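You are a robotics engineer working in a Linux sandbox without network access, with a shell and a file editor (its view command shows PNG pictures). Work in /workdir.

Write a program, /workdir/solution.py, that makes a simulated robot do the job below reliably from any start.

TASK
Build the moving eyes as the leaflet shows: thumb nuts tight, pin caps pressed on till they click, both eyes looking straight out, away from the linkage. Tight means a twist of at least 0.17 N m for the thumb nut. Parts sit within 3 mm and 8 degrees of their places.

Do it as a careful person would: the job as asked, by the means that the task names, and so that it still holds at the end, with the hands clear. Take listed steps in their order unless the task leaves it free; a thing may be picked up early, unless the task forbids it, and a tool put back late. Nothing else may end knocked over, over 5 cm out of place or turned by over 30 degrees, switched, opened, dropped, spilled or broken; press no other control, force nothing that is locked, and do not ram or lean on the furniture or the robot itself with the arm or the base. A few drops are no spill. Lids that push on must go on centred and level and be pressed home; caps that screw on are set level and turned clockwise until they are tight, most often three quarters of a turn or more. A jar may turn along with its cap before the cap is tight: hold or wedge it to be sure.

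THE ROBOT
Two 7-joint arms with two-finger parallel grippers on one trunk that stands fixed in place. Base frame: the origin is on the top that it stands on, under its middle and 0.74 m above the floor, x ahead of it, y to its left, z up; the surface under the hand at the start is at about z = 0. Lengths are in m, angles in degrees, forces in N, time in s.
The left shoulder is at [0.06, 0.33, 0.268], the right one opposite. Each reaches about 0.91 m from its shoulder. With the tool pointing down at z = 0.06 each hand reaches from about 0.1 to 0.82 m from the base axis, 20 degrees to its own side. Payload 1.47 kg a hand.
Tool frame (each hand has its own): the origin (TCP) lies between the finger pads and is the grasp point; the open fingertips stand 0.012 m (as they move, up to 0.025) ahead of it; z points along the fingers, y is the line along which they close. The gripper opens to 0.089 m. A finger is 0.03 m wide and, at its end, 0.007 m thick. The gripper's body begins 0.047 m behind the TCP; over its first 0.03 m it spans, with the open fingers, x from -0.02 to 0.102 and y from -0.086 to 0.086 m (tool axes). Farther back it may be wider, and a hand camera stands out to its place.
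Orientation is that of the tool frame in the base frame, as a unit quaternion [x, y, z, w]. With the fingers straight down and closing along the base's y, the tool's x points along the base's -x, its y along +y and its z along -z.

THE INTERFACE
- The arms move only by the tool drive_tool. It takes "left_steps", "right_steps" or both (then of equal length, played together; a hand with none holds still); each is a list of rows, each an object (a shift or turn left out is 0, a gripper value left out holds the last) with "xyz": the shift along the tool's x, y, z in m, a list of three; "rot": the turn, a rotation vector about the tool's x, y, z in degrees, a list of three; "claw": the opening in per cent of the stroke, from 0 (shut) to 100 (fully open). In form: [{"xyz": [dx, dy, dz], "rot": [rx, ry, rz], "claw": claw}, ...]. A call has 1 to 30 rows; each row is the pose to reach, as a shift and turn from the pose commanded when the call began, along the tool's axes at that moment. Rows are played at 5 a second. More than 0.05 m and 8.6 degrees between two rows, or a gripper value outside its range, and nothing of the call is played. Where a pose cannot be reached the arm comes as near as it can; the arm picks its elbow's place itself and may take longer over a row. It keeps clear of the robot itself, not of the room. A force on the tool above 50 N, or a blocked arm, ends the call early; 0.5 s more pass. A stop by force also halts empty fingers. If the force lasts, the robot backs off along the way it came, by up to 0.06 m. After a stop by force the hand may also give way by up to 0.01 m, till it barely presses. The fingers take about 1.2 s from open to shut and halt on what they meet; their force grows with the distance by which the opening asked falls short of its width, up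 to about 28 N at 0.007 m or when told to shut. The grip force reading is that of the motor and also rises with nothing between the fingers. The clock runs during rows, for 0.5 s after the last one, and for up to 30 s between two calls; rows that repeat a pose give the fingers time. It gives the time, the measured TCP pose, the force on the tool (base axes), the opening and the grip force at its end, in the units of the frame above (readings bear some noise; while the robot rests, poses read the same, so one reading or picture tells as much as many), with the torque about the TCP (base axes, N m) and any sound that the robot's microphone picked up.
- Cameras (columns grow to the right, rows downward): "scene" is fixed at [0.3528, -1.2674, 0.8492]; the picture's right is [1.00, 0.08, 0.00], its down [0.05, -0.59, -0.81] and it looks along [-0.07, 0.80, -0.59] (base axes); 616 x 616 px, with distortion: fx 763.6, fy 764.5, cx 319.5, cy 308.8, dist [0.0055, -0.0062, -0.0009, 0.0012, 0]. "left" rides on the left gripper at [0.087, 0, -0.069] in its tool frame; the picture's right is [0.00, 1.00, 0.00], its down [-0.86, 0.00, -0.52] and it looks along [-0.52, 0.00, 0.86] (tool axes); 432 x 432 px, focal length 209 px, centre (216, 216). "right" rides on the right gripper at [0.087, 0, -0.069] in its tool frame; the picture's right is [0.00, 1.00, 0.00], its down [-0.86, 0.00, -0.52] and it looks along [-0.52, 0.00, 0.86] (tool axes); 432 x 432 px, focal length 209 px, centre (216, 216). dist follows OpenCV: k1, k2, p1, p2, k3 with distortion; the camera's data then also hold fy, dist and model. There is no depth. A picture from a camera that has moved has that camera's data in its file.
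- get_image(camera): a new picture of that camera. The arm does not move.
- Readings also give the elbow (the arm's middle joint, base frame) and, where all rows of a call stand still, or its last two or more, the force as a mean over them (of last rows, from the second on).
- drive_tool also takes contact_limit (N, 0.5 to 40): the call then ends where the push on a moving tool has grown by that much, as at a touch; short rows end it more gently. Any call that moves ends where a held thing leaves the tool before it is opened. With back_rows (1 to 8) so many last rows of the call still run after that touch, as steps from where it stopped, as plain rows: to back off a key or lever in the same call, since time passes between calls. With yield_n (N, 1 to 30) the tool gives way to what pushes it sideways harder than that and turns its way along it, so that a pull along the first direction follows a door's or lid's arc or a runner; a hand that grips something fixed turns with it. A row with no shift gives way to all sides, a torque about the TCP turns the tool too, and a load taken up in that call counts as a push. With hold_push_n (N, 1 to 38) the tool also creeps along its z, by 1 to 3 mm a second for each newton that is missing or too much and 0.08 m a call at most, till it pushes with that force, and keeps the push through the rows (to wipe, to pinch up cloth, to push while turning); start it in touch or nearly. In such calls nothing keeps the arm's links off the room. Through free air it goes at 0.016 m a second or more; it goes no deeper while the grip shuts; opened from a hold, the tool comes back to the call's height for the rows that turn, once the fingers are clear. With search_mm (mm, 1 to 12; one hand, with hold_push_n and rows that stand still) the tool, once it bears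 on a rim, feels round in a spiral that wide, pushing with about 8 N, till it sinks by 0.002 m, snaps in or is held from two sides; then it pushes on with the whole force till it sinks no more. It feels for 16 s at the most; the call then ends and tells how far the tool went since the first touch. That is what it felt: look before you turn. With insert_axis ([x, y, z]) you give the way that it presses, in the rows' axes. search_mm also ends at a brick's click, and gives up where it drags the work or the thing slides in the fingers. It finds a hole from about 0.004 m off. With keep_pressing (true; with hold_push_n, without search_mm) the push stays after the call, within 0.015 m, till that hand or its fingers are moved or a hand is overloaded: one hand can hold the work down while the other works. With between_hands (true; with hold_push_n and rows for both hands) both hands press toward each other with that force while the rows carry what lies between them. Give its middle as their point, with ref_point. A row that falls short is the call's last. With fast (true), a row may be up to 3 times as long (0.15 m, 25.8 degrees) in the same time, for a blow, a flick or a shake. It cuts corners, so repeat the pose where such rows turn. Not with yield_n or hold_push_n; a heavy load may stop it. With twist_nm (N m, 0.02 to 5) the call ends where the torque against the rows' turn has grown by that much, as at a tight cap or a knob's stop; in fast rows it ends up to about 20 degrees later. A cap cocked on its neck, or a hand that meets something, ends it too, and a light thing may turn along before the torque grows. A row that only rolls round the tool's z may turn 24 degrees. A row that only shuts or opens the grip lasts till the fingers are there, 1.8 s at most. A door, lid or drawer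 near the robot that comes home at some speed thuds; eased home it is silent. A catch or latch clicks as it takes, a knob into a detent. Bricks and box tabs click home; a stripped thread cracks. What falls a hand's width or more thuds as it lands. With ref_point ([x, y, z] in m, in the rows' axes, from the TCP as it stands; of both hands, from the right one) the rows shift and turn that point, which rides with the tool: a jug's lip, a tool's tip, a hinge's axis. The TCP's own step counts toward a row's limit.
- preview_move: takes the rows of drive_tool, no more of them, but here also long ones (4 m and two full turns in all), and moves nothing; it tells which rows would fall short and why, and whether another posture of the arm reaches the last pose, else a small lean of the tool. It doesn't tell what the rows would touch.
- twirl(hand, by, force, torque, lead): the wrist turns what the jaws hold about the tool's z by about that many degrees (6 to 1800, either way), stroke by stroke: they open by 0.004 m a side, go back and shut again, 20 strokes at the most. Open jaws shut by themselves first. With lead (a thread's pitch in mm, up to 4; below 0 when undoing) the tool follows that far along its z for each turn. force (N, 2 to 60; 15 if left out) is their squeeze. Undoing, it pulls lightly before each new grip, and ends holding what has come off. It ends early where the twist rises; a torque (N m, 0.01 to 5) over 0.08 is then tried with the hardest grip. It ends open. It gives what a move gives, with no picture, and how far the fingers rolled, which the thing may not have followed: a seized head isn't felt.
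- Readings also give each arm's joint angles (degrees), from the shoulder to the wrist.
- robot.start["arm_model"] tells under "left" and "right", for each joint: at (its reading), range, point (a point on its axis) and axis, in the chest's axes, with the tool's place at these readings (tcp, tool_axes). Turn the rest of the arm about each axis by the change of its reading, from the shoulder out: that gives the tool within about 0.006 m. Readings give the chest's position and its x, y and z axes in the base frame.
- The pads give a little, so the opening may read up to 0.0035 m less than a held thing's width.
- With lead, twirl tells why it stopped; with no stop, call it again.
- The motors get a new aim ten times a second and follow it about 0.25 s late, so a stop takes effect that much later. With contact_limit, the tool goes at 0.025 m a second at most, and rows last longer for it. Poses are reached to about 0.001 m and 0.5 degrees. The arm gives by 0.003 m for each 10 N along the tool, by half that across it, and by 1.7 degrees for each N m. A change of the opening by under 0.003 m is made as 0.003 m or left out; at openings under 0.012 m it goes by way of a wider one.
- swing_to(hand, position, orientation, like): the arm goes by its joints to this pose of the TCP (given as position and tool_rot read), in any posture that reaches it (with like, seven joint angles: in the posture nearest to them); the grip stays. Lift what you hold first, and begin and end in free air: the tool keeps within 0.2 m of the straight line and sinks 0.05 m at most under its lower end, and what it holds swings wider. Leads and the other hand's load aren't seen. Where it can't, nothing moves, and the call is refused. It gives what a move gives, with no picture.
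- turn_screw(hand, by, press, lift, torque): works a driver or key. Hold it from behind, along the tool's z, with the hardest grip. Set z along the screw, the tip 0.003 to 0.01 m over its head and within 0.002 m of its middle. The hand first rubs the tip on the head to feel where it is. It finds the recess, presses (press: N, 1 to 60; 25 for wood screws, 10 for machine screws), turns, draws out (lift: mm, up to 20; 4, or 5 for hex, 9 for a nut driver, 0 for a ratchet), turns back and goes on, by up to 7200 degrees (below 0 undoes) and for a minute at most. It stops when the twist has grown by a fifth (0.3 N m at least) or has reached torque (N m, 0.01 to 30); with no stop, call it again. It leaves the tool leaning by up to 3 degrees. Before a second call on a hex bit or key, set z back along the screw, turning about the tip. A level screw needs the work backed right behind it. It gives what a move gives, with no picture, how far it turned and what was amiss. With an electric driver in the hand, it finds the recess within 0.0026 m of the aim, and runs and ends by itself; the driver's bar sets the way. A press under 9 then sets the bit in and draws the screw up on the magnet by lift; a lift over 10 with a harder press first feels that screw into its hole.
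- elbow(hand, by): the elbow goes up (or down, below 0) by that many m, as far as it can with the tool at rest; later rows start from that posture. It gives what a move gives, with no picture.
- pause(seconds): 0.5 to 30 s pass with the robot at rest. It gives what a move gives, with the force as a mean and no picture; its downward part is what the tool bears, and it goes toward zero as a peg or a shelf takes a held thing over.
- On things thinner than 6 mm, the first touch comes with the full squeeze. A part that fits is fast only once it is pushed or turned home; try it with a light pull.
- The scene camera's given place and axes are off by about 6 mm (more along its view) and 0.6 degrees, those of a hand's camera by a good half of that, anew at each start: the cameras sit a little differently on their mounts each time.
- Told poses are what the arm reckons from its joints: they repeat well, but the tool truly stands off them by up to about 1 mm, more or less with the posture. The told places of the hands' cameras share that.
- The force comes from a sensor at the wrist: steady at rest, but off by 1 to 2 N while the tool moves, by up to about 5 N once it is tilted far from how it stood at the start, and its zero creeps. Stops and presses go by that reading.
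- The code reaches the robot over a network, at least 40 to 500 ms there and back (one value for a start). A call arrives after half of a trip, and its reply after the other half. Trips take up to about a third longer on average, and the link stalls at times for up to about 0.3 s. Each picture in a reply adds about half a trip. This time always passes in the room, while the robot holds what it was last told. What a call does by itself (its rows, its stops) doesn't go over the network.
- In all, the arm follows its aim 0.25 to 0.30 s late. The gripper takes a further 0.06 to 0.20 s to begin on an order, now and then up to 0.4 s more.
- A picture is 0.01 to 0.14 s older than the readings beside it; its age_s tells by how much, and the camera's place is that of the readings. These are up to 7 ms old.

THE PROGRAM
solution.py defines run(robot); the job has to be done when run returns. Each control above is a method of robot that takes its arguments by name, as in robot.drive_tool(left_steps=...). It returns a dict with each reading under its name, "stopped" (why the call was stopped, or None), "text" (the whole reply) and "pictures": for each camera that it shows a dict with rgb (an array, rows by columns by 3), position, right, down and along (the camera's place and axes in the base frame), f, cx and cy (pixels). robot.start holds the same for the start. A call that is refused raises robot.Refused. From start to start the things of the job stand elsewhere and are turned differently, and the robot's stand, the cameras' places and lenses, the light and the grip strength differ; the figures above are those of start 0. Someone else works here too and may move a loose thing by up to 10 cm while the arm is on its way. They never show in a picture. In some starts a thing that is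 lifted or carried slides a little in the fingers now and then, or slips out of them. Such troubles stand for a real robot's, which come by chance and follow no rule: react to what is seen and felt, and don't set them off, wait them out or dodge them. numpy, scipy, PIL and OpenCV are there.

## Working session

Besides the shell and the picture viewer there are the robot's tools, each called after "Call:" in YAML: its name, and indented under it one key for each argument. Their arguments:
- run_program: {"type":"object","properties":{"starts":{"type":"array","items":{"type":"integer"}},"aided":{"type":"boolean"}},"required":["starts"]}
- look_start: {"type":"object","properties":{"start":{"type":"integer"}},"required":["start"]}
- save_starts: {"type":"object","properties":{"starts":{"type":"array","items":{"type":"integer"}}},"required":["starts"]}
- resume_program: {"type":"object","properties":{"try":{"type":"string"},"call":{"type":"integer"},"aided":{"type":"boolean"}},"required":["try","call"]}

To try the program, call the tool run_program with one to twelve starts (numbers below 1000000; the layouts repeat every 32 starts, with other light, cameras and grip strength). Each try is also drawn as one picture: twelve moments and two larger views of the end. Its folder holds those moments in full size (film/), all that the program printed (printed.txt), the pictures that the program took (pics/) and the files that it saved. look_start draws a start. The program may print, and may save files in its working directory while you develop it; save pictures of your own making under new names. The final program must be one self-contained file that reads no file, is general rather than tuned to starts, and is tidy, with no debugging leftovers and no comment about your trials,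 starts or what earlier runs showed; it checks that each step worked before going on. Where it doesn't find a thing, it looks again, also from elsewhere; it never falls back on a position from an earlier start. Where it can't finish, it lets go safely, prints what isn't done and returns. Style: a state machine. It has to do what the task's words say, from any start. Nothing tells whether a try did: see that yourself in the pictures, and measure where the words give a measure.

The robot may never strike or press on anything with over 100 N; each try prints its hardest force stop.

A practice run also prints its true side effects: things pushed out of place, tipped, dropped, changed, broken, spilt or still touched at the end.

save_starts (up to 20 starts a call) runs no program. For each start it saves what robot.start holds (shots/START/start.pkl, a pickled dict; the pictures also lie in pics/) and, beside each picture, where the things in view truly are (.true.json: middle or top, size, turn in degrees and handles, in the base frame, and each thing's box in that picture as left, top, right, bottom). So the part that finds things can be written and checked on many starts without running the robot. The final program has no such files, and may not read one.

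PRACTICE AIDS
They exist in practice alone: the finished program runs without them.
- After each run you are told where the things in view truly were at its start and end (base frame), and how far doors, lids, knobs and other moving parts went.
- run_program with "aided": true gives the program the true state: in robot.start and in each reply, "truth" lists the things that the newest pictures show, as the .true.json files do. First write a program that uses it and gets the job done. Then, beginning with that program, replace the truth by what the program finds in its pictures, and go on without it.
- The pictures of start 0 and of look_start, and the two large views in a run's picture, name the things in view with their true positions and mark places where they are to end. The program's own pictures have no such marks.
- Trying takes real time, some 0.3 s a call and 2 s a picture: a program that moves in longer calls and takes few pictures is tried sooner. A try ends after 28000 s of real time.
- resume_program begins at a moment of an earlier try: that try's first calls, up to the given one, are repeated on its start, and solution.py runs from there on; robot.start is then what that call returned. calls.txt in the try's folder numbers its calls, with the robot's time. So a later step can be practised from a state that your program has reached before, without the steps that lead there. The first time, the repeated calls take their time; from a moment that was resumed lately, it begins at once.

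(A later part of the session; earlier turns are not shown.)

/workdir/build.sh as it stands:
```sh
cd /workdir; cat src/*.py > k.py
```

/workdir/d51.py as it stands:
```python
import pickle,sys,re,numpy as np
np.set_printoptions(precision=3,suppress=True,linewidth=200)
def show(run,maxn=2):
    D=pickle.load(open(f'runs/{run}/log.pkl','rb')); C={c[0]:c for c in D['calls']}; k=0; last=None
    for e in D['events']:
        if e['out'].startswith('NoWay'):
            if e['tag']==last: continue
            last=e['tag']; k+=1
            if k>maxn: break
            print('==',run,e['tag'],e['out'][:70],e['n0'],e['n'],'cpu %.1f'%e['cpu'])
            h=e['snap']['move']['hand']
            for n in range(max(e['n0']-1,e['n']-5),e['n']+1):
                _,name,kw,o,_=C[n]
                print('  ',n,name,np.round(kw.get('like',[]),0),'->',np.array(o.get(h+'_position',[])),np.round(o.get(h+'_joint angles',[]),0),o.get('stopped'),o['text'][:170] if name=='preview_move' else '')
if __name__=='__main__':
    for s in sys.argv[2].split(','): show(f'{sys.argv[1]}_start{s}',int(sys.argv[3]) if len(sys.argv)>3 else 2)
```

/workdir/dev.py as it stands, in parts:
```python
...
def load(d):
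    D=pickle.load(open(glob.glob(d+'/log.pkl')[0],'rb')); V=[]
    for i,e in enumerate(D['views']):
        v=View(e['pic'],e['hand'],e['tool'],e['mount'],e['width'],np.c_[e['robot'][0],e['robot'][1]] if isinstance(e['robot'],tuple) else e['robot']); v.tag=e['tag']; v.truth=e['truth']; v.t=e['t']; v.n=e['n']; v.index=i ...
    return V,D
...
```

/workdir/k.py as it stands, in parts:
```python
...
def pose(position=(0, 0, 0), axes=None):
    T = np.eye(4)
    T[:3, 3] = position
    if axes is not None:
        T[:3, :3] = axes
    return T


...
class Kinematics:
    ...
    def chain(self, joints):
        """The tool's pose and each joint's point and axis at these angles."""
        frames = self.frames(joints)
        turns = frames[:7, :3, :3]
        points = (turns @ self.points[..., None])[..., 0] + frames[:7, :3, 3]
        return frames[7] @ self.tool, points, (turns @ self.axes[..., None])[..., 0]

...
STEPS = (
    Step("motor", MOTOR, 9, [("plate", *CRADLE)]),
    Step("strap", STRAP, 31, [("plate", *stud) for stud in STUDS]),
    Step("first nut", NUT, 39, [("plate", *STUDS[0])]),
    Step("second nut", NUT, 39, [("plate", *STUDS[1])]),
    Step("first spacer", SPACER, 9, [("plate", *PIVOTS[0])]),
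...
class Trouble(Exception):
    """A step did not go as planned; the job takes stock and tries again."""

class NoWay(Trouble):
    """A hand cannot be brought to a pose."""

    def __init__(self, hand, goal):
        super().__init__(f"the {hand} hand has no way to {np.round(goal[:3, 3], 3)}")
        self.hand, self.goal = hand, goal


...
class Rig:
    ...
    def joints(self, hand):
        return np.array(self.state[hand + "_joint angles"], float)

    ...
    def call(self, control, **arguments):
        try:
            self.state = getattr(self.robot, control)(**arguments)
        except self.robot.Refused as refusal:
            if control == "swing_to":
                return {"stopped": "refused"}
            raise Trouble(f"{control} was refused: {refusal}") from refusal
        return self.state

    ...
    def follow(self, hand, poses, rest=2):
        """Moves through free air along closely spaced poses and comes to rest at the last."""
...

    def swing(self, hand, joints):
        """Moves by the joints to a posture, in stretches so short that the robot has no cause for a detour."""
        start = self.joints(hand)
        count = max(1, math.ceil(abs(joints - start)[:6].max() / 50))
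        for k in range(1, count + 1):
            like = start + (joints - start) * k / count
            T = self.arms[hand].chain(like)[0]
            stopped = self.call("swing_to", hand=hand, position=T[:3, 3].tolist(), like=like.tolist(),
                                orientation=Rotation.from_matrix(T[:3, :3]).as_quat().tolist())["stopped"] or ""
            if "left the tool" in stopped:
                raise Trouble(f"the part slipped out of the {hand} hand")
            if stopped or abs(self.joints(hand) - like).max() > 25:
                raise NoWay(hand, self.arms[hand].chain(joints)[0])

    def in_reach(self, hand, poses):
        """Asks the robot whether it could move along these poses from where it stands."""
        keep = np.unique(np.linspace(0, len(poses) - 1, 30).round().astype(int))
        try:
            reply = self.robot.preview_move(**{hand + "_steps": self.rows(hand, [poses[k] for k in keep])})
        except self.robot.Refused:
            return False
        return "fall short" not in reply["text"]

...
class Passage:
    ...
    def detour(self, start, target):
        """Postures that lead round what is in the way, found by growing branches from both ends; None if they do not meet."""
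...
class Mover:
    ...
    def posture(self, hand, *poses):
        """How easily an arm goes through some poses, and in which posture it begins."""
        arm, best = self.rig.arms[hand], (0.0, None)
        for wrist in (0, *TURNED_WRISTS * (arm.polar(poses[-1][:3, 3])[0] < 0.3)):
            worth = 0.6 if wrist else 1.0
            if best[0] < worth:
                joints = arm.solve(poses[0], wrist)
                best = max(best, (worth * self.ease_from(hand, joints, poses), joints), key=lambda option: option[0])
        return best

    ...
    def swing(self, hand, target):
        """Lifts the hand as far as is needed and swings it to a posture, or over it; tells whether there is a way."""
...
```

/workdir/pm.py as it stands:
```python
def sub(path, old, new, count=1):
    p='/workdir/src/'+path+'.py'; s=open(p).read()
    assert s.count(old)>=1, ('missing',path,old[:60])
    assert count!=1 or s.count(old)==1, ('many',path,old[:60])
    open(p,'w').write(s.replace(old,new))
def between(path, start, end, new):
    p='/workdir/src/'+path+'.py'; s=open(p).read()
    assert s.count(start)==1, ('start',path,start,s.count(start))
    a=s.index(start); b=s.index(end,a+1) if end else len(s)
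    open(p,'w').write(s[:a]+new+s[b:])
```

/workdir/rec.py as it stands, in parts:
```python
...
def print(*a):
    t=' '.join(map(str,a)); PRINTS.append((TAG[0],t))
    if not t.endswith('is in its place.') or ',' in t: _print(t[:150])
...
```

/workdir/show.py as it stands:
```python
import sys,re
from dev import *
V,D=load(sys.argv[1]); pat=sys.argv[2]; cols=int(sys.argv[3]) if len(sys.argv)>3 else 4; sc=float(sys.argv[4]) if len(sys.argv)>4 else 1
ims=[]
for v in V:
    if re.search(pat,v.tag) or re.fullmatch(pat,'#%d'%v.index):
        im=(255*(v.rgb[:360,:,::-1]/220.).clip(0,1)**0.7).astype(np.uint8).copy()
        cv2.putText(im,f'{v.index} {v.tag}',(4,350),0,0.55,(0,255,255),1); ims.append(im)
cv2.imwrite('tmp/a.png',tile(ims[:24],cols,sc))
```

Call:
resume_program:
  try: "runs/028_start30"
  call: 95
  aided: true

```text
start 30: the program ran to its end; ended at 170 s after 18 calls; force stops 0; side effects: me motor is still touched; picture: runs/030_start30/film.png
truly, at the start (base frame, m): eye drive plate middle [0.346, -0.142, 0.024], turned -46.0 degrees; white spacer middle [0.133, 0.075, 0.009], turned -169.0 degrees; eyeball middle [0.202, 0.006, 0.017], turned -127.0 degrees; white spacer middle [0.082, -0.064, 0.009], turned -81.0 degrees; blue eye lever middle [0.223, 0.113, 0.013], turned 8.0 degrees; eyeball middle [0.282, 0.039, 0.017], turned -130.0 degrees; gear motor middle [0.308, -0.34, 0.017], turned 155.0 degrees; motor strap middle [0.411, -0.326, 0.004], turned 26.0 degrees; orange crank wheel middle [0.534, -0.323, 0.014], turned -170.0 degrees; red tie bar middle [0.295, 0.275, 0.012], turned -64.0 degrees; green link middle [0.348, -0.485, 0.004], turned 60.0 degrees; thumb nut middle [0.533, -0.239, 0.007], turned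 55.0 degrees; thumb nut middle [0.594, -0.356, 0.007], turned 114.0 degrees; pin cap middle [0.495, -0.205, 0.007], turned -62.0 degrees; pin cap middle [0.175, -0.149, 0.007], turned -9.0 degrees; pin cap middle [0.503, -0.362, 0.007], turned 55.0 degrees
truly, at the end (base frame, m): eye drive plate middle [0.346, -0.142, 0.024], turned -46.0 degrees; white spacer middle [0.133, 0.075, 0.009], turned -169.0 degrees; blue eye lever middle [0.164, -0.217, 0.013], turned -60.0 degrees; eyeball middle [0.202, 0.006, 0.017], turned -127.0 degrees; white spacer middle [0.082, -0.064, 0.009], turned -81.0 degrees; blue eye lever middle [0.223, 0.113, 0.013], turned 8.0 degrees; eyeball middle [0.282, 0.039, 0.017], turned -130.0 degrees; gear motor middle [0.364, -0.201, 0.125], turned -44.0 degrees; motor strap middle [0.411, -0.326, 0.004], turned 26.0 degrees; orange crank wheel middle [0.534, -0.323, 0.014], turned -170.0 degrees; red tie bar middle [0.295, 0.275, 0.012], turned -64.0 degrees; green link middle [0.348, -0.485, 0.004], turned 60.0 degrees; thumb nut middle [0.533, -0.239, 0.007], turned 55.0 degrees; thumb nut middle [0.594, -0.356, 0.007], turned 114.0 degrees; pin cap middle [0.495, -0.205, 0.007], turned -62.0 degrees; pin cap middle [0.175, -0.149, 0.007], turned -9.0 degrees
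[ 69.2 -14.3 -56.5 143.2 117.5 -23.4  56.4] [ 92. -25.   1.  70.   0. 135.  89.]
tilt without crossing
ok [69.0, -14.0, -56.0, 128.0, 118.0, -23.0, 56.0] [ 0.56  -0.361  0.264] 47 [ 70. -15. -57. 128. 118. -24.  56.] 1.2 None
ok [69.0, -14.0, -56.0, 143.0, 118.0, -23.0, 56.0] [ 0.471 -0.36   0.155] 33 [ 67. -14. -54. 143. 118. -22.  56.] 1.2 None
ok [69.0, -14.0, -56.0, 113.0, 118.0, -23.0, 56.0] [ 0.619 -0.373  0.392] 61 [ 68. -14. -56. 113. 119. -23.  56.] 1.6 None
ok [69.0, -14.0, -56.0, 143.0, 118.0, -23.0, 56.0] [ 0.471 -0.36   0.155] 33 [ 67. -13. -54. 143. 118. -22.  56.] 1.5 None
ok [69.0, -14.0, -56.0, 93.0, 118.0, -23.0, 56.0] [ 0.644 -0.406  0.575] 80 [ 71. -14. -57.  93. 118. -24.  56.] 1.9 None
ok [69.0, -14.0, -56.0, 143.0, 118.0, -23.0, 56.0] [ 0.471 -0.36   0.155] 33 [ 67. -13. -54. 143. 119. -22.  55.] 2.7 None
crossing higher
refused [54.0, -22.0, -37.0, 145.0, 78.0, -3.0, 61.0] [ 0.547 -0.256  0.266] 54 it found no way there; nothing moved
refused [54.0, -22.0, -37.0, 145.0, 78.0, 15.0, 61.0] [ 0.523 -0.179  0.262] 56 it found no way there; nothing moved
refused [30.0, -12.0, -37.0, 145.0, 78.0, -3.0, 61.0] [ 0.53  -0.463  0.206] 45 it found no way there; nothing moved
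ok [69.0, -14.0, -56.0, 143.0, 118.0, 10.0, 56.0] [ 0.527 -0.227  0.182] 53 [ 69. -14. -56. 143. 119.  10.  55.] 2.9 None
ok [69.0, -14.0, -56.0, 143.0, 118.0, -23.0, 56.0] [ 0.471 -0.36   0.155] 33 [ 68. -14. -55. 143. 119. -23.  55.] 1.5 None
ok [69.0, -14.0, -56.0, 143.0, 70.0, -23.0, 56.0] [ 0.571 -0.364  0.247] 52 [ 66. -13. -54. 144.  68. -22.  58.] 2.3 None
ok [69.0, -14.0, -56.0, 143.0, 118.0, -23.0, 56.0] [ 0.471 -0.36   0.155] 33 [ 69. -14. -56. 142. 120. -23.  54.] 2.1 None
rows
every row is in reach
[ 56. -15. -40. 145.  90.  -4.  57.] [ 58. -15. -42. 145.  88.  -5.  60.] (0.0015996814708518481, 0.51773335167049) None
[ 49. -17. -30. 147.  56.  13.  64.] [ 46. -16. -27. 147.  58.  14.  63.] (0.000845290320488457, 0.41959387611043686) None
[ 40. -18. -19. 149.  26.  32.  68.] [ 35. -17. -13. 148.  28.  32.  67.] (0.000638632061074404, 0.3630721767605007) None
[ 33. -18.  -8. 150.  -6.  52.  74.] [ 23. -18.   2. 150.  -2.  51.  70.] (0.0016467022036162219, 0.36491904804126674) None
```

```bash
cd /workdir && python3 d51.py 028 16,22,20,29,0 4 | cut -c1-260
```

```text
== 028_start16 1:carry NoWay('the right hand has no way to [ 0.258 -0.344  0.09 ]') 121 123 cpu 0.1
   120 drive_tool [] -> [ 0.621 -0.252  0.027] [ 10.  34.  -2. 105.   2.  42. 141.] None 
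   121 drive_tool [] -> [ 0.621 -0.252  0.103] [ 10.  27.  -3. 103.   1.  51. 141.] None 
   122 swing_to [ 24.  15. -16. 116.  40.  28. 124.] -> [ 0.655 -0.219  0.182] [ 23.  15. -16. 116.  40.  28. 124.] None 
   123 swing_to [ 37.   4. -29. 128.  78.   6. 107.] -> [ 0.635 -0.305  0.23 ] [ 33.   4. -26. 128.  78.   5. 108.] None 
== 028_start16 3:carry NoWay('the right hand has no way to [ 0.263 -0.409  0.098]') 263 266 cpu 0.4
   262 drive_tool [] -> [ 0.52  -0.25   0.029] [ 12.  19.  -2. 129.   0.  31. 144.] None 
   263 drive_tool [] -> [ 0.52  -0.25   0.105] [ 12.  10.  -2. 127.   0.  43. 143.] None 
   264 swing_to [-21.  19.   0. 115.   0.  46. -54.] -> [ 0.546 -0.515  0.1  ] [-23.  19.   3. 115.  -1.  46. -53.] None 
   265 swing_to [  4.  19. -27. 124. -40.  24. -53.] -> [ 0.557 -0.583  0.109] [  3.  19. -26. 124. -40.  25. -53.] None 
   266 swing_to [ 31.  19. -57. 132. -78.   2. -53.] -> [ 0.555 -0.534  0.118] [ 28.  18. -54. 132. -80.   4. -52.] None 
== 028_start22 7:carry NoWay('the right hand has no way to [ 0.282 -0.145  0.136]') 429 433 cpu 0.3
   428 drive_tool [] -> [0.363 0.054 0.027] [ 51.  22.   1. 124.  -0.  33. 130.] None 
   429 drive_tool [] -> [0.362 0.054 0.103] [ 51.  13.   1. 123.  -0.  44. 131.] None 
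   430 drive_tool [] -> [0.362 0.054 0.121] [ 51.  11.   1. 122.  -0.  47. 131.] None 
   431 swing_to [ 46.  -1.   0. 136.  -0.  45.  55.] -> [ 0.352 -0.029  0.13 ] [ 44.  -1.   2. 136.   0.  45.  55.] None 
   432 swing_to [ 62.   2. -20. 135. -41.  22.  36.] -> [0.454 0.005 0.162] [ 41.   2.   1. 135. -42.  22.  37.] None 
   433 swing_to [ 81.   6. -43. 134. -81.  -2.  17.] -> [0.427 0.062 0.173] [ 77.   6. -38. 134. -83.  -2.  18.] None 
== 028_start20 9:carry NoWay('the left hand has no way to [0.479 0.312 0.1  ]') 566 567 cpu 0.1
   565 drive_tool [] -> [0.303 0.32  0.027] [  63.   21.  -73.  149. -138.  -31.   94.] None 
   566 drive_tool [] -> [0.303 0.32  0.102] [  94.   20. -104.  145. -152.  -44.  108.] None 
   567 swing_to [  71.   15.  -78.  143. -114.  -23.  108.] -> [0.448 0.266 0.081] [  73.   16.  -80.  143. -113.  -23.  108.] None 
== 028_start20 9:set_down NoWay('the left hand has no way to [0.4   0.41  0.067]') 568 568 cpu 0.1
   567 swing_to [  71.   15.  -78.  143. -114.  -23.  108.] -> [0.448 0.266 0.081] [  73.   16.  -80.  143. -113.  -23.  108.] None 
   568 drive_tool [] -> [0.449 0.267 0.101] [  81.   19.  -89.  141. -118.  -28.  115.] None 
== 028_start20 14:carry NoWay('the right hand has no way to [ 0.223 -0.177  0.134]') 776 780 cpu 0.3
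   775 drive_tool [] -> [ 0.397 -0.307  0.032] [  2.   0.   1. 156.   0.  23. 146.] None 
   776 drive_tool [] -> [ 0.397 -0.306  0.107] [  2. -14.   2. 154.   1.  40. 146.] None 
   777 drive_tool [] -> [ 0.397 -0.306  0.126] [  2. -17.   2. 152.   1.  44. 146.] None 
   778 swing_to [ 43.  16.   0. 114.   0.  50. -67.] -> [0.441 0.025 0.13 ] [ 40.  16.   4. 114.  -1.  50. -66.] None 
   779 swing_to [ 68.  18. -28. 122. -40.  25. -66.] -> [0.52  0.009 0.131] [ 65.  18. -26. 121. -41.  26. -66.] None 
   780 swing_to [ 96.  20. -60. 130. -78.   0. -67.] -> [0.475 0.037 0.138] [ 94.  19. -58. 130. -79.   2. -66.] None 
== 028_start29 0:set_down NoWay('the left hand has no way to [ 0.308 -0.207  0.066]') 135 135 cpu 0.1
   134 drive_tool [] -> [ 0.288 -0.024  0.033] [  78.   14.  -14.  139.  146.    2. -142.] None 
   135 drive_tool [] -> [ 0.286 -0.019  0.071] [  69.    6.   -2.  142.  130.   -4. -125.] None 
== 028_start29 6:carry NoWay('the left hand has no way to [0.375 0.142 0.095]') 750 751 cpu 0.1
   749 drive_tool [] -> [0.333 0.356 0.027] [ 123.  -24. -115.  143.  137.  -34.   54.] None 
   750 drive_tool [] -> [0.332 0.356 0.102] [ 98. -17. -93. 138. 155. -44.  36.] None 
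   751 swing_to [ 81. -14. -70. 141. 116. -23.  57.] -> [0.483 0.366 0.149] [ 82. -14. -70. 140. 118. -23.  56.] None 
== 028_start29 6:set_down NoWay('the left hand has no way to [0.479 0.353 0.1  ]') 752 752 cpu 0.1
   751 swing_to [ 81. -14. -70. 141. 116. -23.  57.] -> [0.483 0.366 0.149] [ 82. -14. -70. 140. 118. -23.  56.] None 
   752 drive_tool [] -> [0.483 0.366 0.149] [ 82. -14. -70. 140. 118. -23.  56.] None 
== 028_start0 1:carry NoWay('the right hand has no way to [ 0.47  -0.419  0.1  ]') 120 121 cpu 0.1
   119 drive_tool [] -> [ 0.286 -0.379  0.028] [  50.   19.  -74.  151. -142.  -30.   56.] None 
   120 drive_tool [] -> [ 0.287 -0.38   0.103] [  85.   20. -110.  147. -153.  -44.   68.] None 
   121 swing_to [  61.   15.  -82.  144. -115.  -23.   68.] -> [ 0.442 -0.365  0.079] [  60.   15.  -82.  144. -115.  -23.   68.] None 
== 028_start0 1:set_down NoWay('the right hand has no way to [ 0.36  -0.59   0.068]') 122 122 cpu 0.1
   121 swing_to [  61.   15.  -82.  144. -115.  -23.   68.] -> [ 0.442 -0.365  0.079] [  60.   15.  -82.  144. -115.  -23.   68.] None 
   122 drive_tool [] -> [ 0.441 -0.365  0.087] [  64.   16.  -86.  143. -117.  -24.   71.] None 
```

```bash
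cd /workdir && cat > t.py <<'EOF'
from pm import *
sub('g_rig','''            if control == "swing_to":
                return {"stopped": "refused"}
            raise Trouble(f"{control} was refused: {refusal}") from refusal
''','''            raise Refusal(f"{control} was refused: {refusal}") from refusal
''')
sub('g_rig','''class NoWay(Trouble):''','''class Refusal(Trouble):
    """The robot has turned a call down."""


class NoWay(Trouble):''')
between('g_rig','    def swing(self, hand, joints):','    def in_reach(','''    def swing(self, hand, joints):
        """Moves by the joints to a posture, in stretches so short that the robot has no cause for a detour."""
        arm, start = self.arms[hand], self.joints(hand)
        for like in np.linspace(start, joints, max(1, math.ceil(abs(joints - start)[:6].max() / 50)) + 1)[1:]:
            T = arm.chain(like)[0]
            try:
                stopped = self.call("swing_to", hand=hand, position=T[:3, 3].tolist(), like=like.tolist(),
                                    orientation=Rotation.from_matrix(T[:3, :3]).as_quat().tolist())["stopped"] or ""
            except Refusal:
                stopped = ""
                course = [arm.chain(posture)[0] for posture in np.linspace(self.joints(hand), like, 13)]
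                self.follow(hand, [U for A, B in zip(course, course[1:]) for U in between(A, B)], rest=0)
            if "left the tool" in stopped:
                raise Trouble(f"the part slipped out of the {hand} hand")
            if stopped or abs(self.joints(hand) - like).max() > 30:
                raise NoWay(hand, arm.chain(joints)[0])

''')
sub('h_motion',"worth = 0.6 if wrist else 1.0","worth = 0.25 if wrist else 1.0")
EOF
python3 t.py; sh build.sh; python3 ev.py 028_start29 '^[0-3]:' | cut -c1-170
```

```text
0:orient n0-10 v0-6 real10 cpu1 dt8 
0:find_plate n10-10 v6-6 real2 cpu1 dt0 
0:calibrate n10-25 v6-10 real25 cpu2 dt32 
0:calibrate n25-42 v10-14 real27 cpu3 dt30 
0:review n42-42 v14-14 real12 cpu5 dt0 
0:survey n42-47 v14-15 real9 cpu0 dt12 
0:survey n47-52 v15-16 real8 cpu1 dt9 
0:survey n52-60 v16-17 real10 cpu0 dt14 
0:survey n60-64 v17-18 real6 cpu1 dt9 
0:survey n64-68 v18-19 real5 cpu1 dt8 
0:survey n68-74 v19-20 real5 cpu0 dt8 
0:survey n74-79 v20-21 real6 cpu1 dt8 
0:survey n79-83 v21-22 real4 cpu0 dt7 
0:survey n83-93 v22-23 real14 cpu0 dt18 
0:survey n93-93 v23-23 real0 cpu0 dt0 
0:choose n93-93 v23-23 real0 cpu0 dt0 l turn180 lean0 hold-4 st0 sc0.94 [ 0.438 -0.133]  
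0:approach n93-104 v23-24 real14 cpu0 dt20 
0:grasp n104-109 v24-25 real8 cpu0 dt11 
0:carry n109-111 v25-25 real7 cpu0 dt6 Trouble('the part slipped out of the left hand')
0:recover n111-113 v25-26 real2 cpu0 dt2 
0:choose n113-113 v26-26 real0 cpu0 dt0 l turn180 lean0 hold-4 st0 sc0.94 [ 0.438 -0.133]  
0:hunt n113-126 v26-29 real23 cpu6 dt22 
0:rescue n126-135 v29-29 real21 cpu1 dt28 
0:set_down n135-135 v29-29 real1 cpu0 dt0 NoWay('the left hand has no way to [ 0.308 -0.207  0.066]')
0:recover n135-136 v29-29 real2 cpu0 dt2 
0:set_down n136-149 v29-30 real23 cpu1 dt23 
0:choose n149-149 v30-30 real0 cpu0 dt0 l turnNone leanNone holdNone stNone sc1.00 [ 0.294 -0.034] [0.56 0.36] 
0:hunt n149-163 v30-33 real18 cpu4 dt24 
0:rescue n163-171 v33-33 real36 cpu14 dt37 
0:set_down n171-182 v33-34 real17 cpu0 dt23 
0:choose n182-182 v34-34 real0 cpu0 dt0 l turnNone leanNone holdNone stNone sc0.39 [0.572 0.383] [0.58 0.51] 
0:hunt n182-198 v34-37 real16 cpu4 dt27 
0:choose n198-198 v37-37 real0 cpu0 dt0 l turn0 lean0 hold-4 st0 sc0.86 [0.58 0.51]  
0:approach n198-204 v37-38 real6 cpu0 dt13 
0:grasp n204-209 v38-39 real6 cpu0 dt11 
0:carry n209-215 v39-40 real7 cpu0 dt8 
0:aim n215-218 v40-41 real5 cpu0 dt5 
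0:insert n218-232 v41-41 real20 cpu0 dt22 
0:carry n232-235 v41-42 real2 cpu0 dt2 
0:aim n235-238 v42-43 real4 cpu0 dt5 
0:insert n238-252 v43-43 real27 cpu0 dt23 
0:carry n252-255 v43-44 real3 cpu0 dt2 
0:aim n255-258 v44-45 real6 cpu0 dt5 
0:insert n258-272 v45-45 real27 cpu0 dt22 Trouble('the gear motor does not go down')
0:recover n272-273 v45-45 real2 cpu0 dt2 
0:set_down n273-281 v45-46 real18 cpu0 dt16 
0:choose n281-281 v46-46 real0 cpu0 dt0 l turn180 lean0 hold-4 st0 sc0.91 [0.361 0.471]  
0:approach n281-286 v46-47 real6 cpu0 dt9 
0:grasp n286-291 v47-48 real8 cpu0 dt10 
0:carry n291-296 v48-49 real11 cpu0 dt8 
0:aim n296-299 v49-50 real6 cpu0 dt5 
0:insert n299-313 v50-50 real39 cpu0 dt32 
0:carry n313-316 v50-51 real3 cpu0 dt2 
0:aim n316-319 v51-52 real6 cpu0 dt5 
0:insert n319-333 v52-52 real21 cpu0 dt21 
0:carry n333-336 v52-53 real2 cpu0 dt2 
0:aim n336-339 v53-54 real4 cpu0 dt5 
0:insert n339-353 v54-54 real23 cpu0 dt21 Trouble('the gear motor does not go down')
0:recover n353-354 v54-54 real2 cpu0 dt2 
0:set_down n354-362 v54-55 real15 cpu0 dt14 
0:choose n362-362 v55-55 real0 cpu0 dt0 l turn180 lean0 hold-4 st0 sc0.92 [0.358 0.47 ]  
0:approach n362-366 v55-56 real3 cpu0 dt4 
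0:grasp n366-371 v56-57 real7 cpu0 dt11 
0:carry n371-376 v57-58 real7 cpu0 dt6 
0:aim n376-379 v58-59 real5 cpu0 dt5 
0:insert n379-384 v59-59 real15 cpu0 dt16 
0:release n384-386 v59-59 real2 cpu0 dt3 
0:verify n386-387 v59-60 real1 cpu0 dt0 
1:choose n387-387 v60-60 real0 cpu0 dt0 r turn0 lean0 hold0 st0 sc0.65 [ 0.338 -0.386]  
1:approach n387-396 v60-61 real10 cpu0 dt16 Trouble('the motor strap is not where it was')
1:recover n396-398 v61-62 real1 cpu0 dt2 
1:choose n398-398 v62-62 real0 cpu0 dt0 
1:search n398-404 v62-63 real5 cpu0 dt9 
1:choose n404-404 v63-63 real0 cpu0 dt0 r turn180 lean0 hold0 st180 sc0.92 [ 0.338 -0.168]  
1:approach n404-409 v63-64 real4 cpu0 dt7 
1:grasp n409-412 v64-65 real3 cpu0 dt5 Trouble('the motor strap is not where it was')
1:recover n412-414 v65-66 real2 cpu0 dt2 
1:choose n414-414 v66-66 real0 cpu0 dt0 l turn0 lean0 hold0 st180 sc0.74 [ 0.265 -0.162]  
1:approach n414-423 v66-67 real9 cpu0 dt15 
1:grasp n423-428 v67-68 real6 cpu0 dt9 
1:carry n428-433 v68-69 real5 cpu0 dt5 
1:aim n433-436 v69-70 real4 cpu0 dt4 
1:insert n436-446 v70-70 real27 cpu0 dt36 
1:release n446-448 v70-70 real2 cpu0 dt3 
1:verify n448-449 v70-71 real1 cpu0 dt0 
2:choose n449-449 v71-71 real2 cpu2 dt0 r turn345 lean0 hold0 st225 sc0.98 [ 0.273 -0.097]  
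2:approach n449-457 v71-72 real9 cpu0 dt16 
2:grasp n457-462 v72-73 real5 cpu0 dt9 
2:carry n462-466 v73-74 real4 cpu0 dt5 
2:aim n466-469 v74-75 real3 cpu0 dt4 
2:insert n469-471 v75-75 real14 cpu0 dt11 
2:run_down n471-474 v75-76 real11 cpu0 dt11 Trouble('the nut is not on its stud')
2:recover n474-476 v76-77 real1 cpu0 dt2 
2:choose n476-476 v77-77 real0 cpu0 dt0 r turn345 lean0 hold0 st225 sc0.98 [ 0.273 -0.097]  
2:hunt n476-489 v77-80 real15 cpu4 dt23 
2:resume n489-496 v80-81 real9 cpu1 dt19 
2:run_down n496-541 v81-96 real174 cpu1 dt172 
2:release n541-543 v96-96 real1 cpu0 dt4 
2:verify n543-544 v96-97 real0 cpu0 dt0 
3:choose n544-544 v97-97 real0 cpu0 dt0 r turn210 lean0 hold0 st0.0 sc0.00 [0.19  0.092]  
3:inspect n544-558 v97-100 real13 cpu2 dt22 
3:choose n558-558 v100-100 real2 cpu2 dt0 l turn105 lean0 hold0 st315 sc0.97 [ 0.429 -0.225]  
3:approach n558-569 v100-101 real11 cpu1 dt20 
3:grasp n569-574 v101-102 real6 cpu0 dt10 
3:carry n574-579 v102-103 real5 cpu0 dt6 
3:aim n579-582 v103-104 real4 cpu0 dt4 
3:insert n582-584 v104-104 real12 cpu0 dt8 
3:run_down n584-607 v104-111 real105 cpu0 dt102 
3:release n607-609 v111-111 real1 cpu0 dt3 
3:verify n609-610 v111-112 real1 cpu0 dt0 
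```

```bash
cd /workdir && python3 ev.py 028_start29 '^0:insert' full | cut -c1-150 | awk 'NR<=16 || NR>=76'; cat err.py | head -40; python3 show.py runs/028_start29 '#(39|40|41|45|58|59|74|75|95|110|111|112)' 4 0.8
```

```text
0:insert n218-232 v41-41 real20 cpu0 dt22 
    219 drive l {'left_steps': 16, 'contact_limit': 3} [0.2175 0.0591 0.0536] F [0.4, 0.1, -0.4] w 0.0279 stopped in row 3 (left hand): the force on t
    220 drive l {'left_steps': 16, 'contact_limit': 3} [0.2192 0.0592 0.0538] F [0.6, -0.3, -0.8] w 0.0279 stopped in row 4 (left hand): the force on 
    221 drive l {'left_steps': 16, 'contact_limit': 3} [0.2181 0.0595 0.0539] F [0.1, -1.6, -1.4] w 0.0279 stopped in row 3 (left hand): the force on 
    222 drive l {'left_steps': 16, 'contact_limit': 3} [0.218  0.0597 0.0537] F [-0.1, -1.0, -1.4] w 0.0279 stopped in row 2 (left hand): the force on
    223 drive l {'left_steps': 16, 'contact_limit': 3} [0.2183 0.0591 0.0535] F [0.5, 0.1, -1.1] w 0.0279 stopped in row 4 (left hand): the force on t
    224 drive l {'left_steps': 16, 'contact_limit': 3} [0.2179 0.0596 0.0534] F [0.5, -0.1, -0.7] w 0.0279 stopped in row 4 (left hand): the force on 
    225 drive l {'left_steps': 16, 'contact_limit': 3} [0.2179 0.0593 0.0534] F [0.6, -0.3, -0.9] w 0.0279 stopped in row 5 (left hand): the force on 
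    226 drive l {'left_steps': 16, 'contact_limit': 3} [0.2189 0.059  0.0537] F [0.7, 0.1, -0.5] w 0.0279 stopped in row 4 (left hand): the force on t
    227 drive l {'left_steps': 16, 'contact_limit': 3} [0.218  0.0597 0.0537] F [0.2, -0.4, -0.5] w 0.0279 stopped in row 4 (left hand): the force on 
    228 drive l {'left_steps': 16, 'contact_limit': 3} [0.2183 0.0597 0.0534] F [0.5, -0.1, -1.0] w 0.0279 stopped in row 4 (left hand): the force on 
    229 drive l {'left_steps': 16, 'contact_limit': 3} [0.2168 0.0594 0.0533] F [0.5, -0.4, -0.7] w 0.0279 stopped in row 4 (left hand): the force on 
    230 drive l {'left_steps': 16, 'contact_limit': 3} [0.2189 0.0587 0.0535] F [0.7, 0.2, -0.7] w 0.0279 stopped in row 5 (left hand): the force on t
    231 drive l {'left_steps': 16, 'contact_limit': 3} [0.2182 0.0595 0.0532] F [0.3, -0.2, -0.5] w 0.0279 stopped in row 5 (left hand): the force on 
    232 drive l {'left_steps': 3} [0.2173 0.0605 0.0628] F [0.5, -0.2, -1.7] w 0.0279  
0:insert n238-252 v43-43 real27 cpu0 dt23 
0:insert n339-353 v54-54 real23 cpu0 dt21 Trouble('the gear motor does not go down')
    340 drive l {'left_steps': 16, 'contact_limit': 3} [0.221  0.0624 0.054 ] F [0.4, -0.3, -1.2] w 0.0279 stopped in row 4 (left hand): the force on 
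    341 drive l {'left_steps': 16, 'contact_limit': 3} [0.2207 0.0625 0.054 ] F [0.8, -2.1, -1.7] w 0.0279 stopped in row 4 (left hand): the force on 
    342 drive l {'left_steps': 16, 'contact_limit': 3} [0.2209 0.0625 0.0543] F [1.0, -0.8, -0.8] w 0.0279 stopped in row 3 (left hand): the force on 
    343 drive l {'left_steps': 16, 'contact_limit': 3} [0.2215 0.0626 0.0543] F [0.6, -0.4, -1.0] w 0.0279 stopped in row 3 (left hand): the force on 
    344 drive l {'left_steps': 16, 'contact_limit': 3} [0.2218 0.0619 0.0537] F [0.5, 0.2, -1.0] w 0.0279 stopped in row 3 (left hand): the force on t
    345 drive l {'left_steps': 16, 'contact_limit': 3} [0.2208 0.0616 0.054 ] F [-0.2, 0.2, -0.8] w 0.0279 stopped in row 4 (left hand): the force on 
    346 drive l {'left_steps': 16, 'contact_limit': 3} [0.2212 0.0621 0.054 ] F [0.5, -0.6, -1.3] w 0.0279 stopped in row 3 (left hand): the force on 
    347 drive l {'left_steps': 16, 'contact_limit': 3} [0.2202 0.0621 0.0541] F [-0.2, -2.6, -1.8] w 0.0279 stopped in row 3 (left hand): the force on
    348 drive l {'left_steps': 16, 'contact_limit': 3} [0.2207 0.0622 0.0538] F [-0.9, -2.5, -1.2] w 0.0279 stopped in row 3 (left hand): the force on
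    349 drive l {'left_steps': 16, 'contact_limit': 3} [0.2218 0.062  0.0536] F [0.1, -0.4, -0.9] w 0.0279 stopped in row 4 (left hand): the force on 
    350 drive l {'left_steps': 16, 'contact_limit': 3} [0.2221 0.0623 0.0538] F [0.9, -2.3, -1.8] w 0.0279 stopped in row 4 (left hand): the force on 
    351 drive l {'left_steps': 16, 'contact_limit': 3} [0.221  0.0625 0.0539] F [1.2, -2.6, -1.4] w 0.0279 stopped in row 4 (left hand): the force on 
    352 drive l {'left_steps': 16, 'contact_limit': 3} [0.2207 0.0623 0.0538] F [0.3, -1.4, -0.7] w 0.0279 stopped in row 3 (left hand): the force on 
    353 drive l {'left_steps': 3} [0.2208 0.0628 0.0617] F [0.1, 0.1, -1.7] w 0.0279  
0:insert n379-384 v59-59 real15 cpu0 dt16 
    380 drive l {'left_steps': 16, 'contact_limit': 3} [0.2205 0.0618 0.0505] F [-0.1, 0.2, -0.1] w 0.0279 stopped in row 13 (left hand): the force on
    381 drive l {'left_steps': 16, 'contact_limit': 3} [0.219  0.0621 0.0512] F [-0.2, -0.1, -1.0] w 0.0279 stopped in row 10 (left hand): the force o
    382 drive l {'left_steps': 16, 'contact_limit': 3} [0.2209 0.0617 0.0504] F [-0.1, 0.1, -0.5] w 0.0279 stopped in row 13 (left hand): the force on
    383 drive l {'left_steps': 16, 'contact_limit': 3} [0.2202 0.0615 0.0479] F [0.1, -0.2, -1.8] w 0.0279  
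    384 drive l {'left_steps': 6, 'contact_limit': 5} [0.2196 0.0613 0.0437] F [0.3, 0.0, -0.8] w 0.0279 stopped in row 5 (left hand): the force on th
import sys,re
from dev import *
d='runs/'+sys.argv[1]; V,D=load(d); pat=sys.argv[2]
KN={k.name:k for k in KINDS}
def after(i):
    # snapshot after view i was used
    for e in D['events']:
        if e['views']>i: return e['snap']
def nearest(v,kind,T):
    c=[t for t in v.truth or [] if NAMES.get(t['name']) is kind]
    if not c: return None
    t=min(c,key=lambda t:np.linalg.norm(np.array(t['centre'][:2])-T[:2,3])); return tpose(t)
def diff(A,B,per=360): return f"{(A[:3,3]-B[:3,3])*1000} {wrap(yaw_of(A)-yaw_of(B),per):.1f}"
np.set_printoptions(precision=1,suppress=True)
ims=[]
if __name__=='__main__':
  for v in V:
    if not re.search(pat,v.tag): continue
    s=after(v.index); out=f"{v.index} {v.tag} {v.hand[0]}"
    P=[tpose(t) for t in v.truth or [] if 'plate' in t['name']]
    if P: out+=f" plate {diff(s['plate'],P[0])} tilt{tilt_of(s['plate']):.2f}"
    items=[(PLATE,s['plate'])]
    if s['in_hand'] is not None:
        k=KN[s['move']['kind']]; T=v.tool@s['in_hand']; U=nearest(v,k,T); items=[(k.shape,T)]+items
        if U is not None: out+=f" | held {diff(T,U,360/len(k.like))} inhand {s['in_hand'][:3,3]*1000}"
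    for name,T in s['fitted'].items():
        st=[x for x in STEPS if x.name==name][0]; items.append((st.kind.shape,s['plate']@T))
        U=nearest(v,st.kind,s['plate']@T)
        if U is not None and (len(sys.argv)>3 and re.search(sys.argv[3],name)): out+=f" | {name} {diff(s['plate']@T,U,360/len(st.kind.like))}"
    print(out)
    im=overlay(v,items,s=4,crop='auto',size=400) if s['in_hand'] is not None else overlay(v,items,s=400/432)
    im=cv2.resize(im,(400,400)); cv2.putText(im,f'{v.index} {v.tag}',(4,390),0,0.55,(0,255,255),1); ims.append(im)
  cv2.imwrite('tmp/a.png',tile(ims[:15],5,1))
```

View /workdir/tmp/a.png

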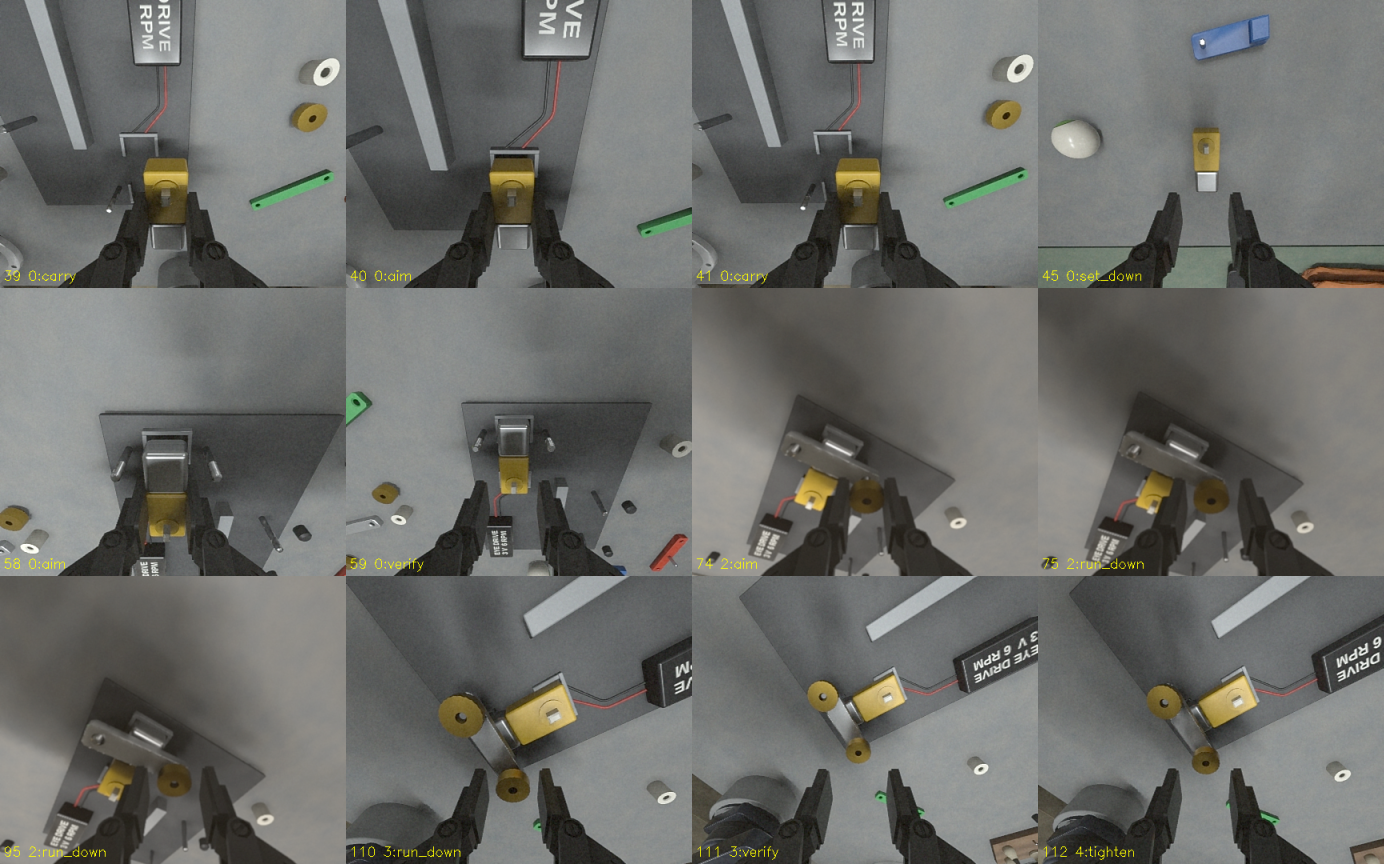

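```bash
cd /workdir && cat > d52.py <<'EOF'
import pickle,glob,sys,re,numpy as np,collections
from k import *
H=collections.defaultdict(list)
for r in sorted(glob.glob('runs/02[148]_start*')):
    D=pickle.load(open(r+'/log.pkl','rb')); C={c[0]:c for c in D['calls']}; out=[]
    for e in D['events']:
        if e['tag'].endswith('insert') and e['snap']['in_hand'] is not None:
            i=int(e['tag'].split(':')[0]); st=STEPS[i]; h=e['snap']['move']['hand']
            for n in range(e['n0']+1,e['n']+1):
                _,name,kw,o,_=C[n]
                if kw.get('contact_limit')==3 and o['stopped']:
                    T=pose(o[h+'_position'],Rotation.from_quat(o[h+'_tool_rot']).as_matrix())@e['snap']['in_hand']
                    z=(T[2,3]-e['snap']['plate'][2,3])*1e3-st.z-st.kind.entry; H[st.kind.name].append(z); out.append(f'{st.name[:2]}{z:.1f}')
                    if r.endswith('028_start29') and n in (219,222,380,381): print(o['stopped'],o['text'][:400])
    print(r[5:],' '.join(out)[:230])
for k,v in H.items(): print(k,len(v),np.percentile(v,[0,10,50,90,100]).round(1))
EOF
python3 d52.py
```

```text
021_start10 mo-0.4 mo-0.6 mo-0.6 mo-0.7 mo-0.7 mo-0.7 mo-0.6 mo-0.4 mo-0.9 mo-0.7 mo-0.6 mo-0.6 mo-0.5 mo-0.2 mo-0.4 mo-0.5 mo-0.3 mo-0.1 mo-0.4 st-0.3 st1.2 st1.5 st2.2
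021_start11 mo0.3 mo-0.2 mo0.1 mo-0.1 mo-0.2 mo-0.2 mo-0.2 mo0.0 mo-0.4 mo-0.3 mo-0.4 mo-0.1 mo-0.2 mo-0.1 mo-0.1 mo-0.0 mo-0.0 mo-0.1 mo0.2 mo-0.1 mo-0.2 mo-0.1 mo0.3 mo0.2 mo-0.2 mo-0.1 mo-0.1 mo0.0 mo0.3 mo0.4 mo-0.1 mo-0.1 mo0.1 mo0.2 mo0
021_start12 st0.0 st-0.2 st-0.3 st-0.1 st-0.2 st0.0 st-0.1 st-0.9 st-0.5 st-0.2 st-0.5 st-0.3 st-0.3 st-0.6 st-0.7 st-0.3 st-0.6 st-0.6 st-0.7 st-0.7 st-0.8 st-0.6 st-0.7 st-0.7 st-0.7 st-0.7 st-0.7 st-1.0 st-0.7 st-0.8 st-0.8 st-0.7 st-0.8 s
021_start17 mo-0.3 mo-0.4 mo-0.4 mo-0.3 mo-0.5 mo-0.5 mo-0.5 mo-0.9 mo-0.7 mo-0.5 mo-0.6 mo-0.0 mo-0.3 mo-0.3 mo-0.2 mo0.3
021_start2 mo-0.1 mo-0.3 mo-0.0 mo-0.1 mo-0.2 mo-0.2 mo-0.2 mo0.1 mo-0.1 mo-0.3 mo-0.4 mo-0.1 mo0.1 mo-0.5 mo-0.3 mo-0.3 mo-0.2 mo-0.4 mo-0.4 mo-0.2 mo-0.6 mo-0.3 mo-0.4 mo-0.3 mo-0.5 mo-0.5 mo-0.4 mo-0.5 mo-0.5 mo-0.7 mo-0.4 mo-0.5 mo-0.5 m
021_start21 st-3.3 fi-1.7 fi-1.5 fi-0.1 fi-1.9 fi-1.9 fi-0.7 fi-1.7
021_start3 mo-0.2 mo-0.3 mo-0.2 mo-0.1 mo-0.5 mo-0.4 st-2.6 st-2.4 fi-1.0 fi-0.7 fi-0.6 fi-1.8 fi0.2 fi-1.1 fi-1.0 fi-0.9 fi-0.4 fi-1.1 fi-1.0 fi0.2 fi-1.7 fi-0.5 fi0.1 fi0.3 fi-1.1 fi0.5 fi-0.0 fi-0.3 fi0.5 fi0.6 fi-1.2 fi0.5 fi-0.2 fi-0.4 
021_start4 fi-0.9 fi-1.4
021_start6 mo-0.8 mo-0.3 fi-0.3 fi0.3 fi-1.7 fi0.1 fi0.0 fi-0.3 fi0.2 fi0.0 fi-0.9 fi0.4 fi-1.1 fi-0.4 fi-0.6 fi-0.9 fi-0.1 fi0.4 fi-0.4 fi0.4 fi-1.1 fi0.3 fi0.5 fi-0.1 fi-0.1 fi0.6 fi-1.7 se-1.3 se-0.6 se-2.9 se-2.0
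021_start7 fi-0.7 fi-0.4 fi-0.0 fi0.1 fi-1.1 fi-0.7 fi0.1 fi-0.3 fi-0.8 fi0.3 fi-1.8 fi-0.9 fi-0.2 fi-2.5 fi-1.3 fi-0.9 fi0.4 fi-1.9 fi-3.2 fi-0.5 fi-0.3 fi0.2 fi0.7 fi-1.5 fi-1.2 fi0.4 fi-1.3 fi0.5 fi-0.8 fi0.5 fi-2.4 se-0.6 se0.4 se-0.2 se
021_start8 mo-1.2 mo-0.9 se-1.8 se-1.6 se-1.8 li0.5 li0.2 li0.4 li0.6 li0.7 li0.4 li0.8 li-0.9 li0.5 li-0.0 li0.4 li-0.3 li0.3 li0.5 li0.2 li0.7 li0.5 li0.4 li0.4 li0.4 li-0.5 li0.4 li0.3 li0.5 li0.3 li0.2 li0.3 li-0.4 li0.4 li0.4 li0.3 li0.
021_start9 mo-0.3 mo-0.4 mo-0.5 mo-0.4 mo-0.7 mo-0.7 mo-0.7 mo-0.6 mo-0.6 mo-0.5 mo-1.2 mo-0.7 mo-0.9 mo-0.8 mo-0.0 mo-0.8 fi-0.8 fi-0.2 fi-0.9 fi0.1 fi-1.3 fi-0.9 fi-0.2 fi0.2 fi-1.0 fi0.5 se-1.8 se-1.9 se-2.0 se-0.3 li-1.5
024_start1 fi-1.8 fi-1.5 se-2.1 se-0.7
024_start13 fi-2.0 fi-1.5 fi-1.4 fi-1.5
024_start14 fi-1.7 ti-0.9
024_start15 
024_start16 
024_start19 
024_start20 mo0.2
024_start22 mo-0.4 mo-0.2 mo-0.2 mo0.3 mo-0.0 mo-0.0 mo-0.5 mo-0.1 mo-0.1 mo-0.2 mo-0.3 mo-0.2 mo-0.1 mo-0.4 mo-0.0 mo-0.6 mo0.2 mo-0.1 mo-0.2
024_start23 fi-1.9 fi-0.9 fi-1.3 fi-1.6 fi-1.1 fi-1.3 fi-1.5 fi-0.6 se-2.3 se-1.5
024_start24 mo-0.5 mo-0.3 mo-0.1 mo-0.3 mo-0.7 mo-0.4 mo-0.3 mo-0.4 mo-0.5 mo-0.5 mo-0.3 mo-0.6 mo-0.3 mo-0.4 ti-3.4
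024_start25 
024_start5 fi-1.1 fi-1.3 fi-1.9 fi-1.5 fi-0.9
028_start0 
028_start15 
028_start16 
028_start20 mo-0.4 mo-0.2 se-1.4 se-1.6
028_start22 mo-0.4 mo-0.1 mo-0.4 mo0.7 mo0.5 mo-0.0 se-1.3 ti-1.5 ti-1.3
028_start26 fi-1.5 fi-1.5
028_start27 mo-0.5 mo-0.3 mo-0.6 mo-0.5 mo-0.6 mo-0.4 mo-0.4 mo-0.5 mo-1.2 mo-0.3 mo-0.7 se-2.0 se-1.8 se-1.5
028_start28 ti-2.2
stopped in row 3 (left hand): the force on the tool changed by as much as was asked; the commanded pose now lies on the row's line, as far along as the tool got t: 425.0
left_position: [0.2175, 0.0591, 0.0536]
left_tool_rot: [1.0, 0.003, 0.002, 0.0]
left_ft_force: [0.4, 0.1, -0.4]
left_torque: [0.0, 0.11, 0.0]
left_grip_width: 0.0279
left_gripper_force: 27.5
left_joint angles: [57.4, -8.9, 2.7, 160.7, 0.5, 28.0, 59.9]
left_elbow: [0.0619, 0.323, 0.5659]
right_position: [0.0438, -0.1438, 0.6059]
right_tool_rot: [0.999, 0.044, 0.0, 0.0]
right_ft_force: [-0.
stopped in row 2 (left hand): the force on the tool changed by as much as was asked; the commanded pose now lies on the row's line, as far along as the tool got t: 429.2
left_position: [0.218, 0.0597, 0.0537]
left_tool_rot: [1.0, 0.007, 0.003, 0.001]
left_ft_force: [-0.1, -1.0, -1.4]
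left_torque: [-0.02, 0.03, 0.04]
left_grip_width: 0.0279
left_gripper_force: 27.4
left_joint angles: [57.2, -9.0, 2.8, 160.8, 0.5, 27.9, 60.3]
left_elbow: [0.0611, 0.3231, 0.5661]
right_position: [0.0438, -0.1438, 0.6059]
right_tool_rot: [0.999, 0.044, 0.0, 0.0]
right_ft_forc
stopped in row 13 (left hand): the force on the tool changed by as much as was asked; the commanded pose now lies on the row's line, as far along as the tool got t: 686.5
left_position: [0.2205, 0.0618, 0.0505]
left_tool_rot: [-0.004, 1.0, 0.001, -0.001]
left_ft_force: [-0.1, 0.2, -0.1]
left_torque: [-0.01, 0.0, 0.01]
left_grip_width: 0.0279
left_gripper_force: 27.9
left_joint angles: [57.1, -8.2, 2.1, 160.7, 0.6, 27.7, -120.8]
left_elbow: [0.0639, 0.3201, 0.5661]
right_position: [0.0438, -0.1438, 0.6059]
right_tool_rot: [0.999, 0.044, 0.0, 0.0]
right_ft_f
stopped in row 10 (left hand): the force on the tool changed by as much as was asked; the commanded pose now lies on the row's line, as far along as the tool got t: 689.4
left_position: [0.219, 0.0621, 0.0512]
left_tool_rot: [-0.005, 1.0, 0.001, -0.002]
left_ft_force: [-0.2, -0.1, -1.0]
left_torque: [-0.01, 0.01, 0.01]
left_grip_width: 0.0279
left_gripper_force: 27.7
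left_joint angles: [57.2, -8.5, 2.2, 160.8, 0.9, 27.8, -120.9]
left_elbow: [0.063, 0.3221, 0.566]
right_position: [0.0438, -0.1438, 0.6059]
right_tool_rot: [0.999, 0.044, 0.0, 0.0]
right_ft_fo
028_start29 mo2.8 mo3.0 mo3.1 mo2.9 mo2.7 mo2.6 mo2.6 mo2.9 mo2.9 mo2.6 mo2.5 mo2.7 mo2.4 mo2.6 mo3.1 mo3.5 mo3.7 mo3.4 mo2.9 mo2.9 mo2.9 mo2.8 mo3.0 mo3.0 mo3.0 mo2.9 mo3.3 mo3.2 mo3.2 mo2.9 mo2.9 mo3.0 mo3.3 mo3.2 mo2.9 mo3.4 mo3.4 mo3.1 mo
028_start30 
028_start31 fi-2.1 fi-0.9
028_start5 fi-1.4 fi-1.1 fi-1.6
gear motor 464 [-1.5 -0.9 -0.4  2.9  4.6]
motor strap 290 [-3.3 -1.6 -0.9 -0.2  2.2]
eye lever 362 [-3.2 -1.6 -0.4  0.5  1. ]
link 81 [-2.2 -0.3  0.2  0.5  0.8]
tie bar 6 [-3.4 -2.8 -1.4 -1.  -0.9]
```

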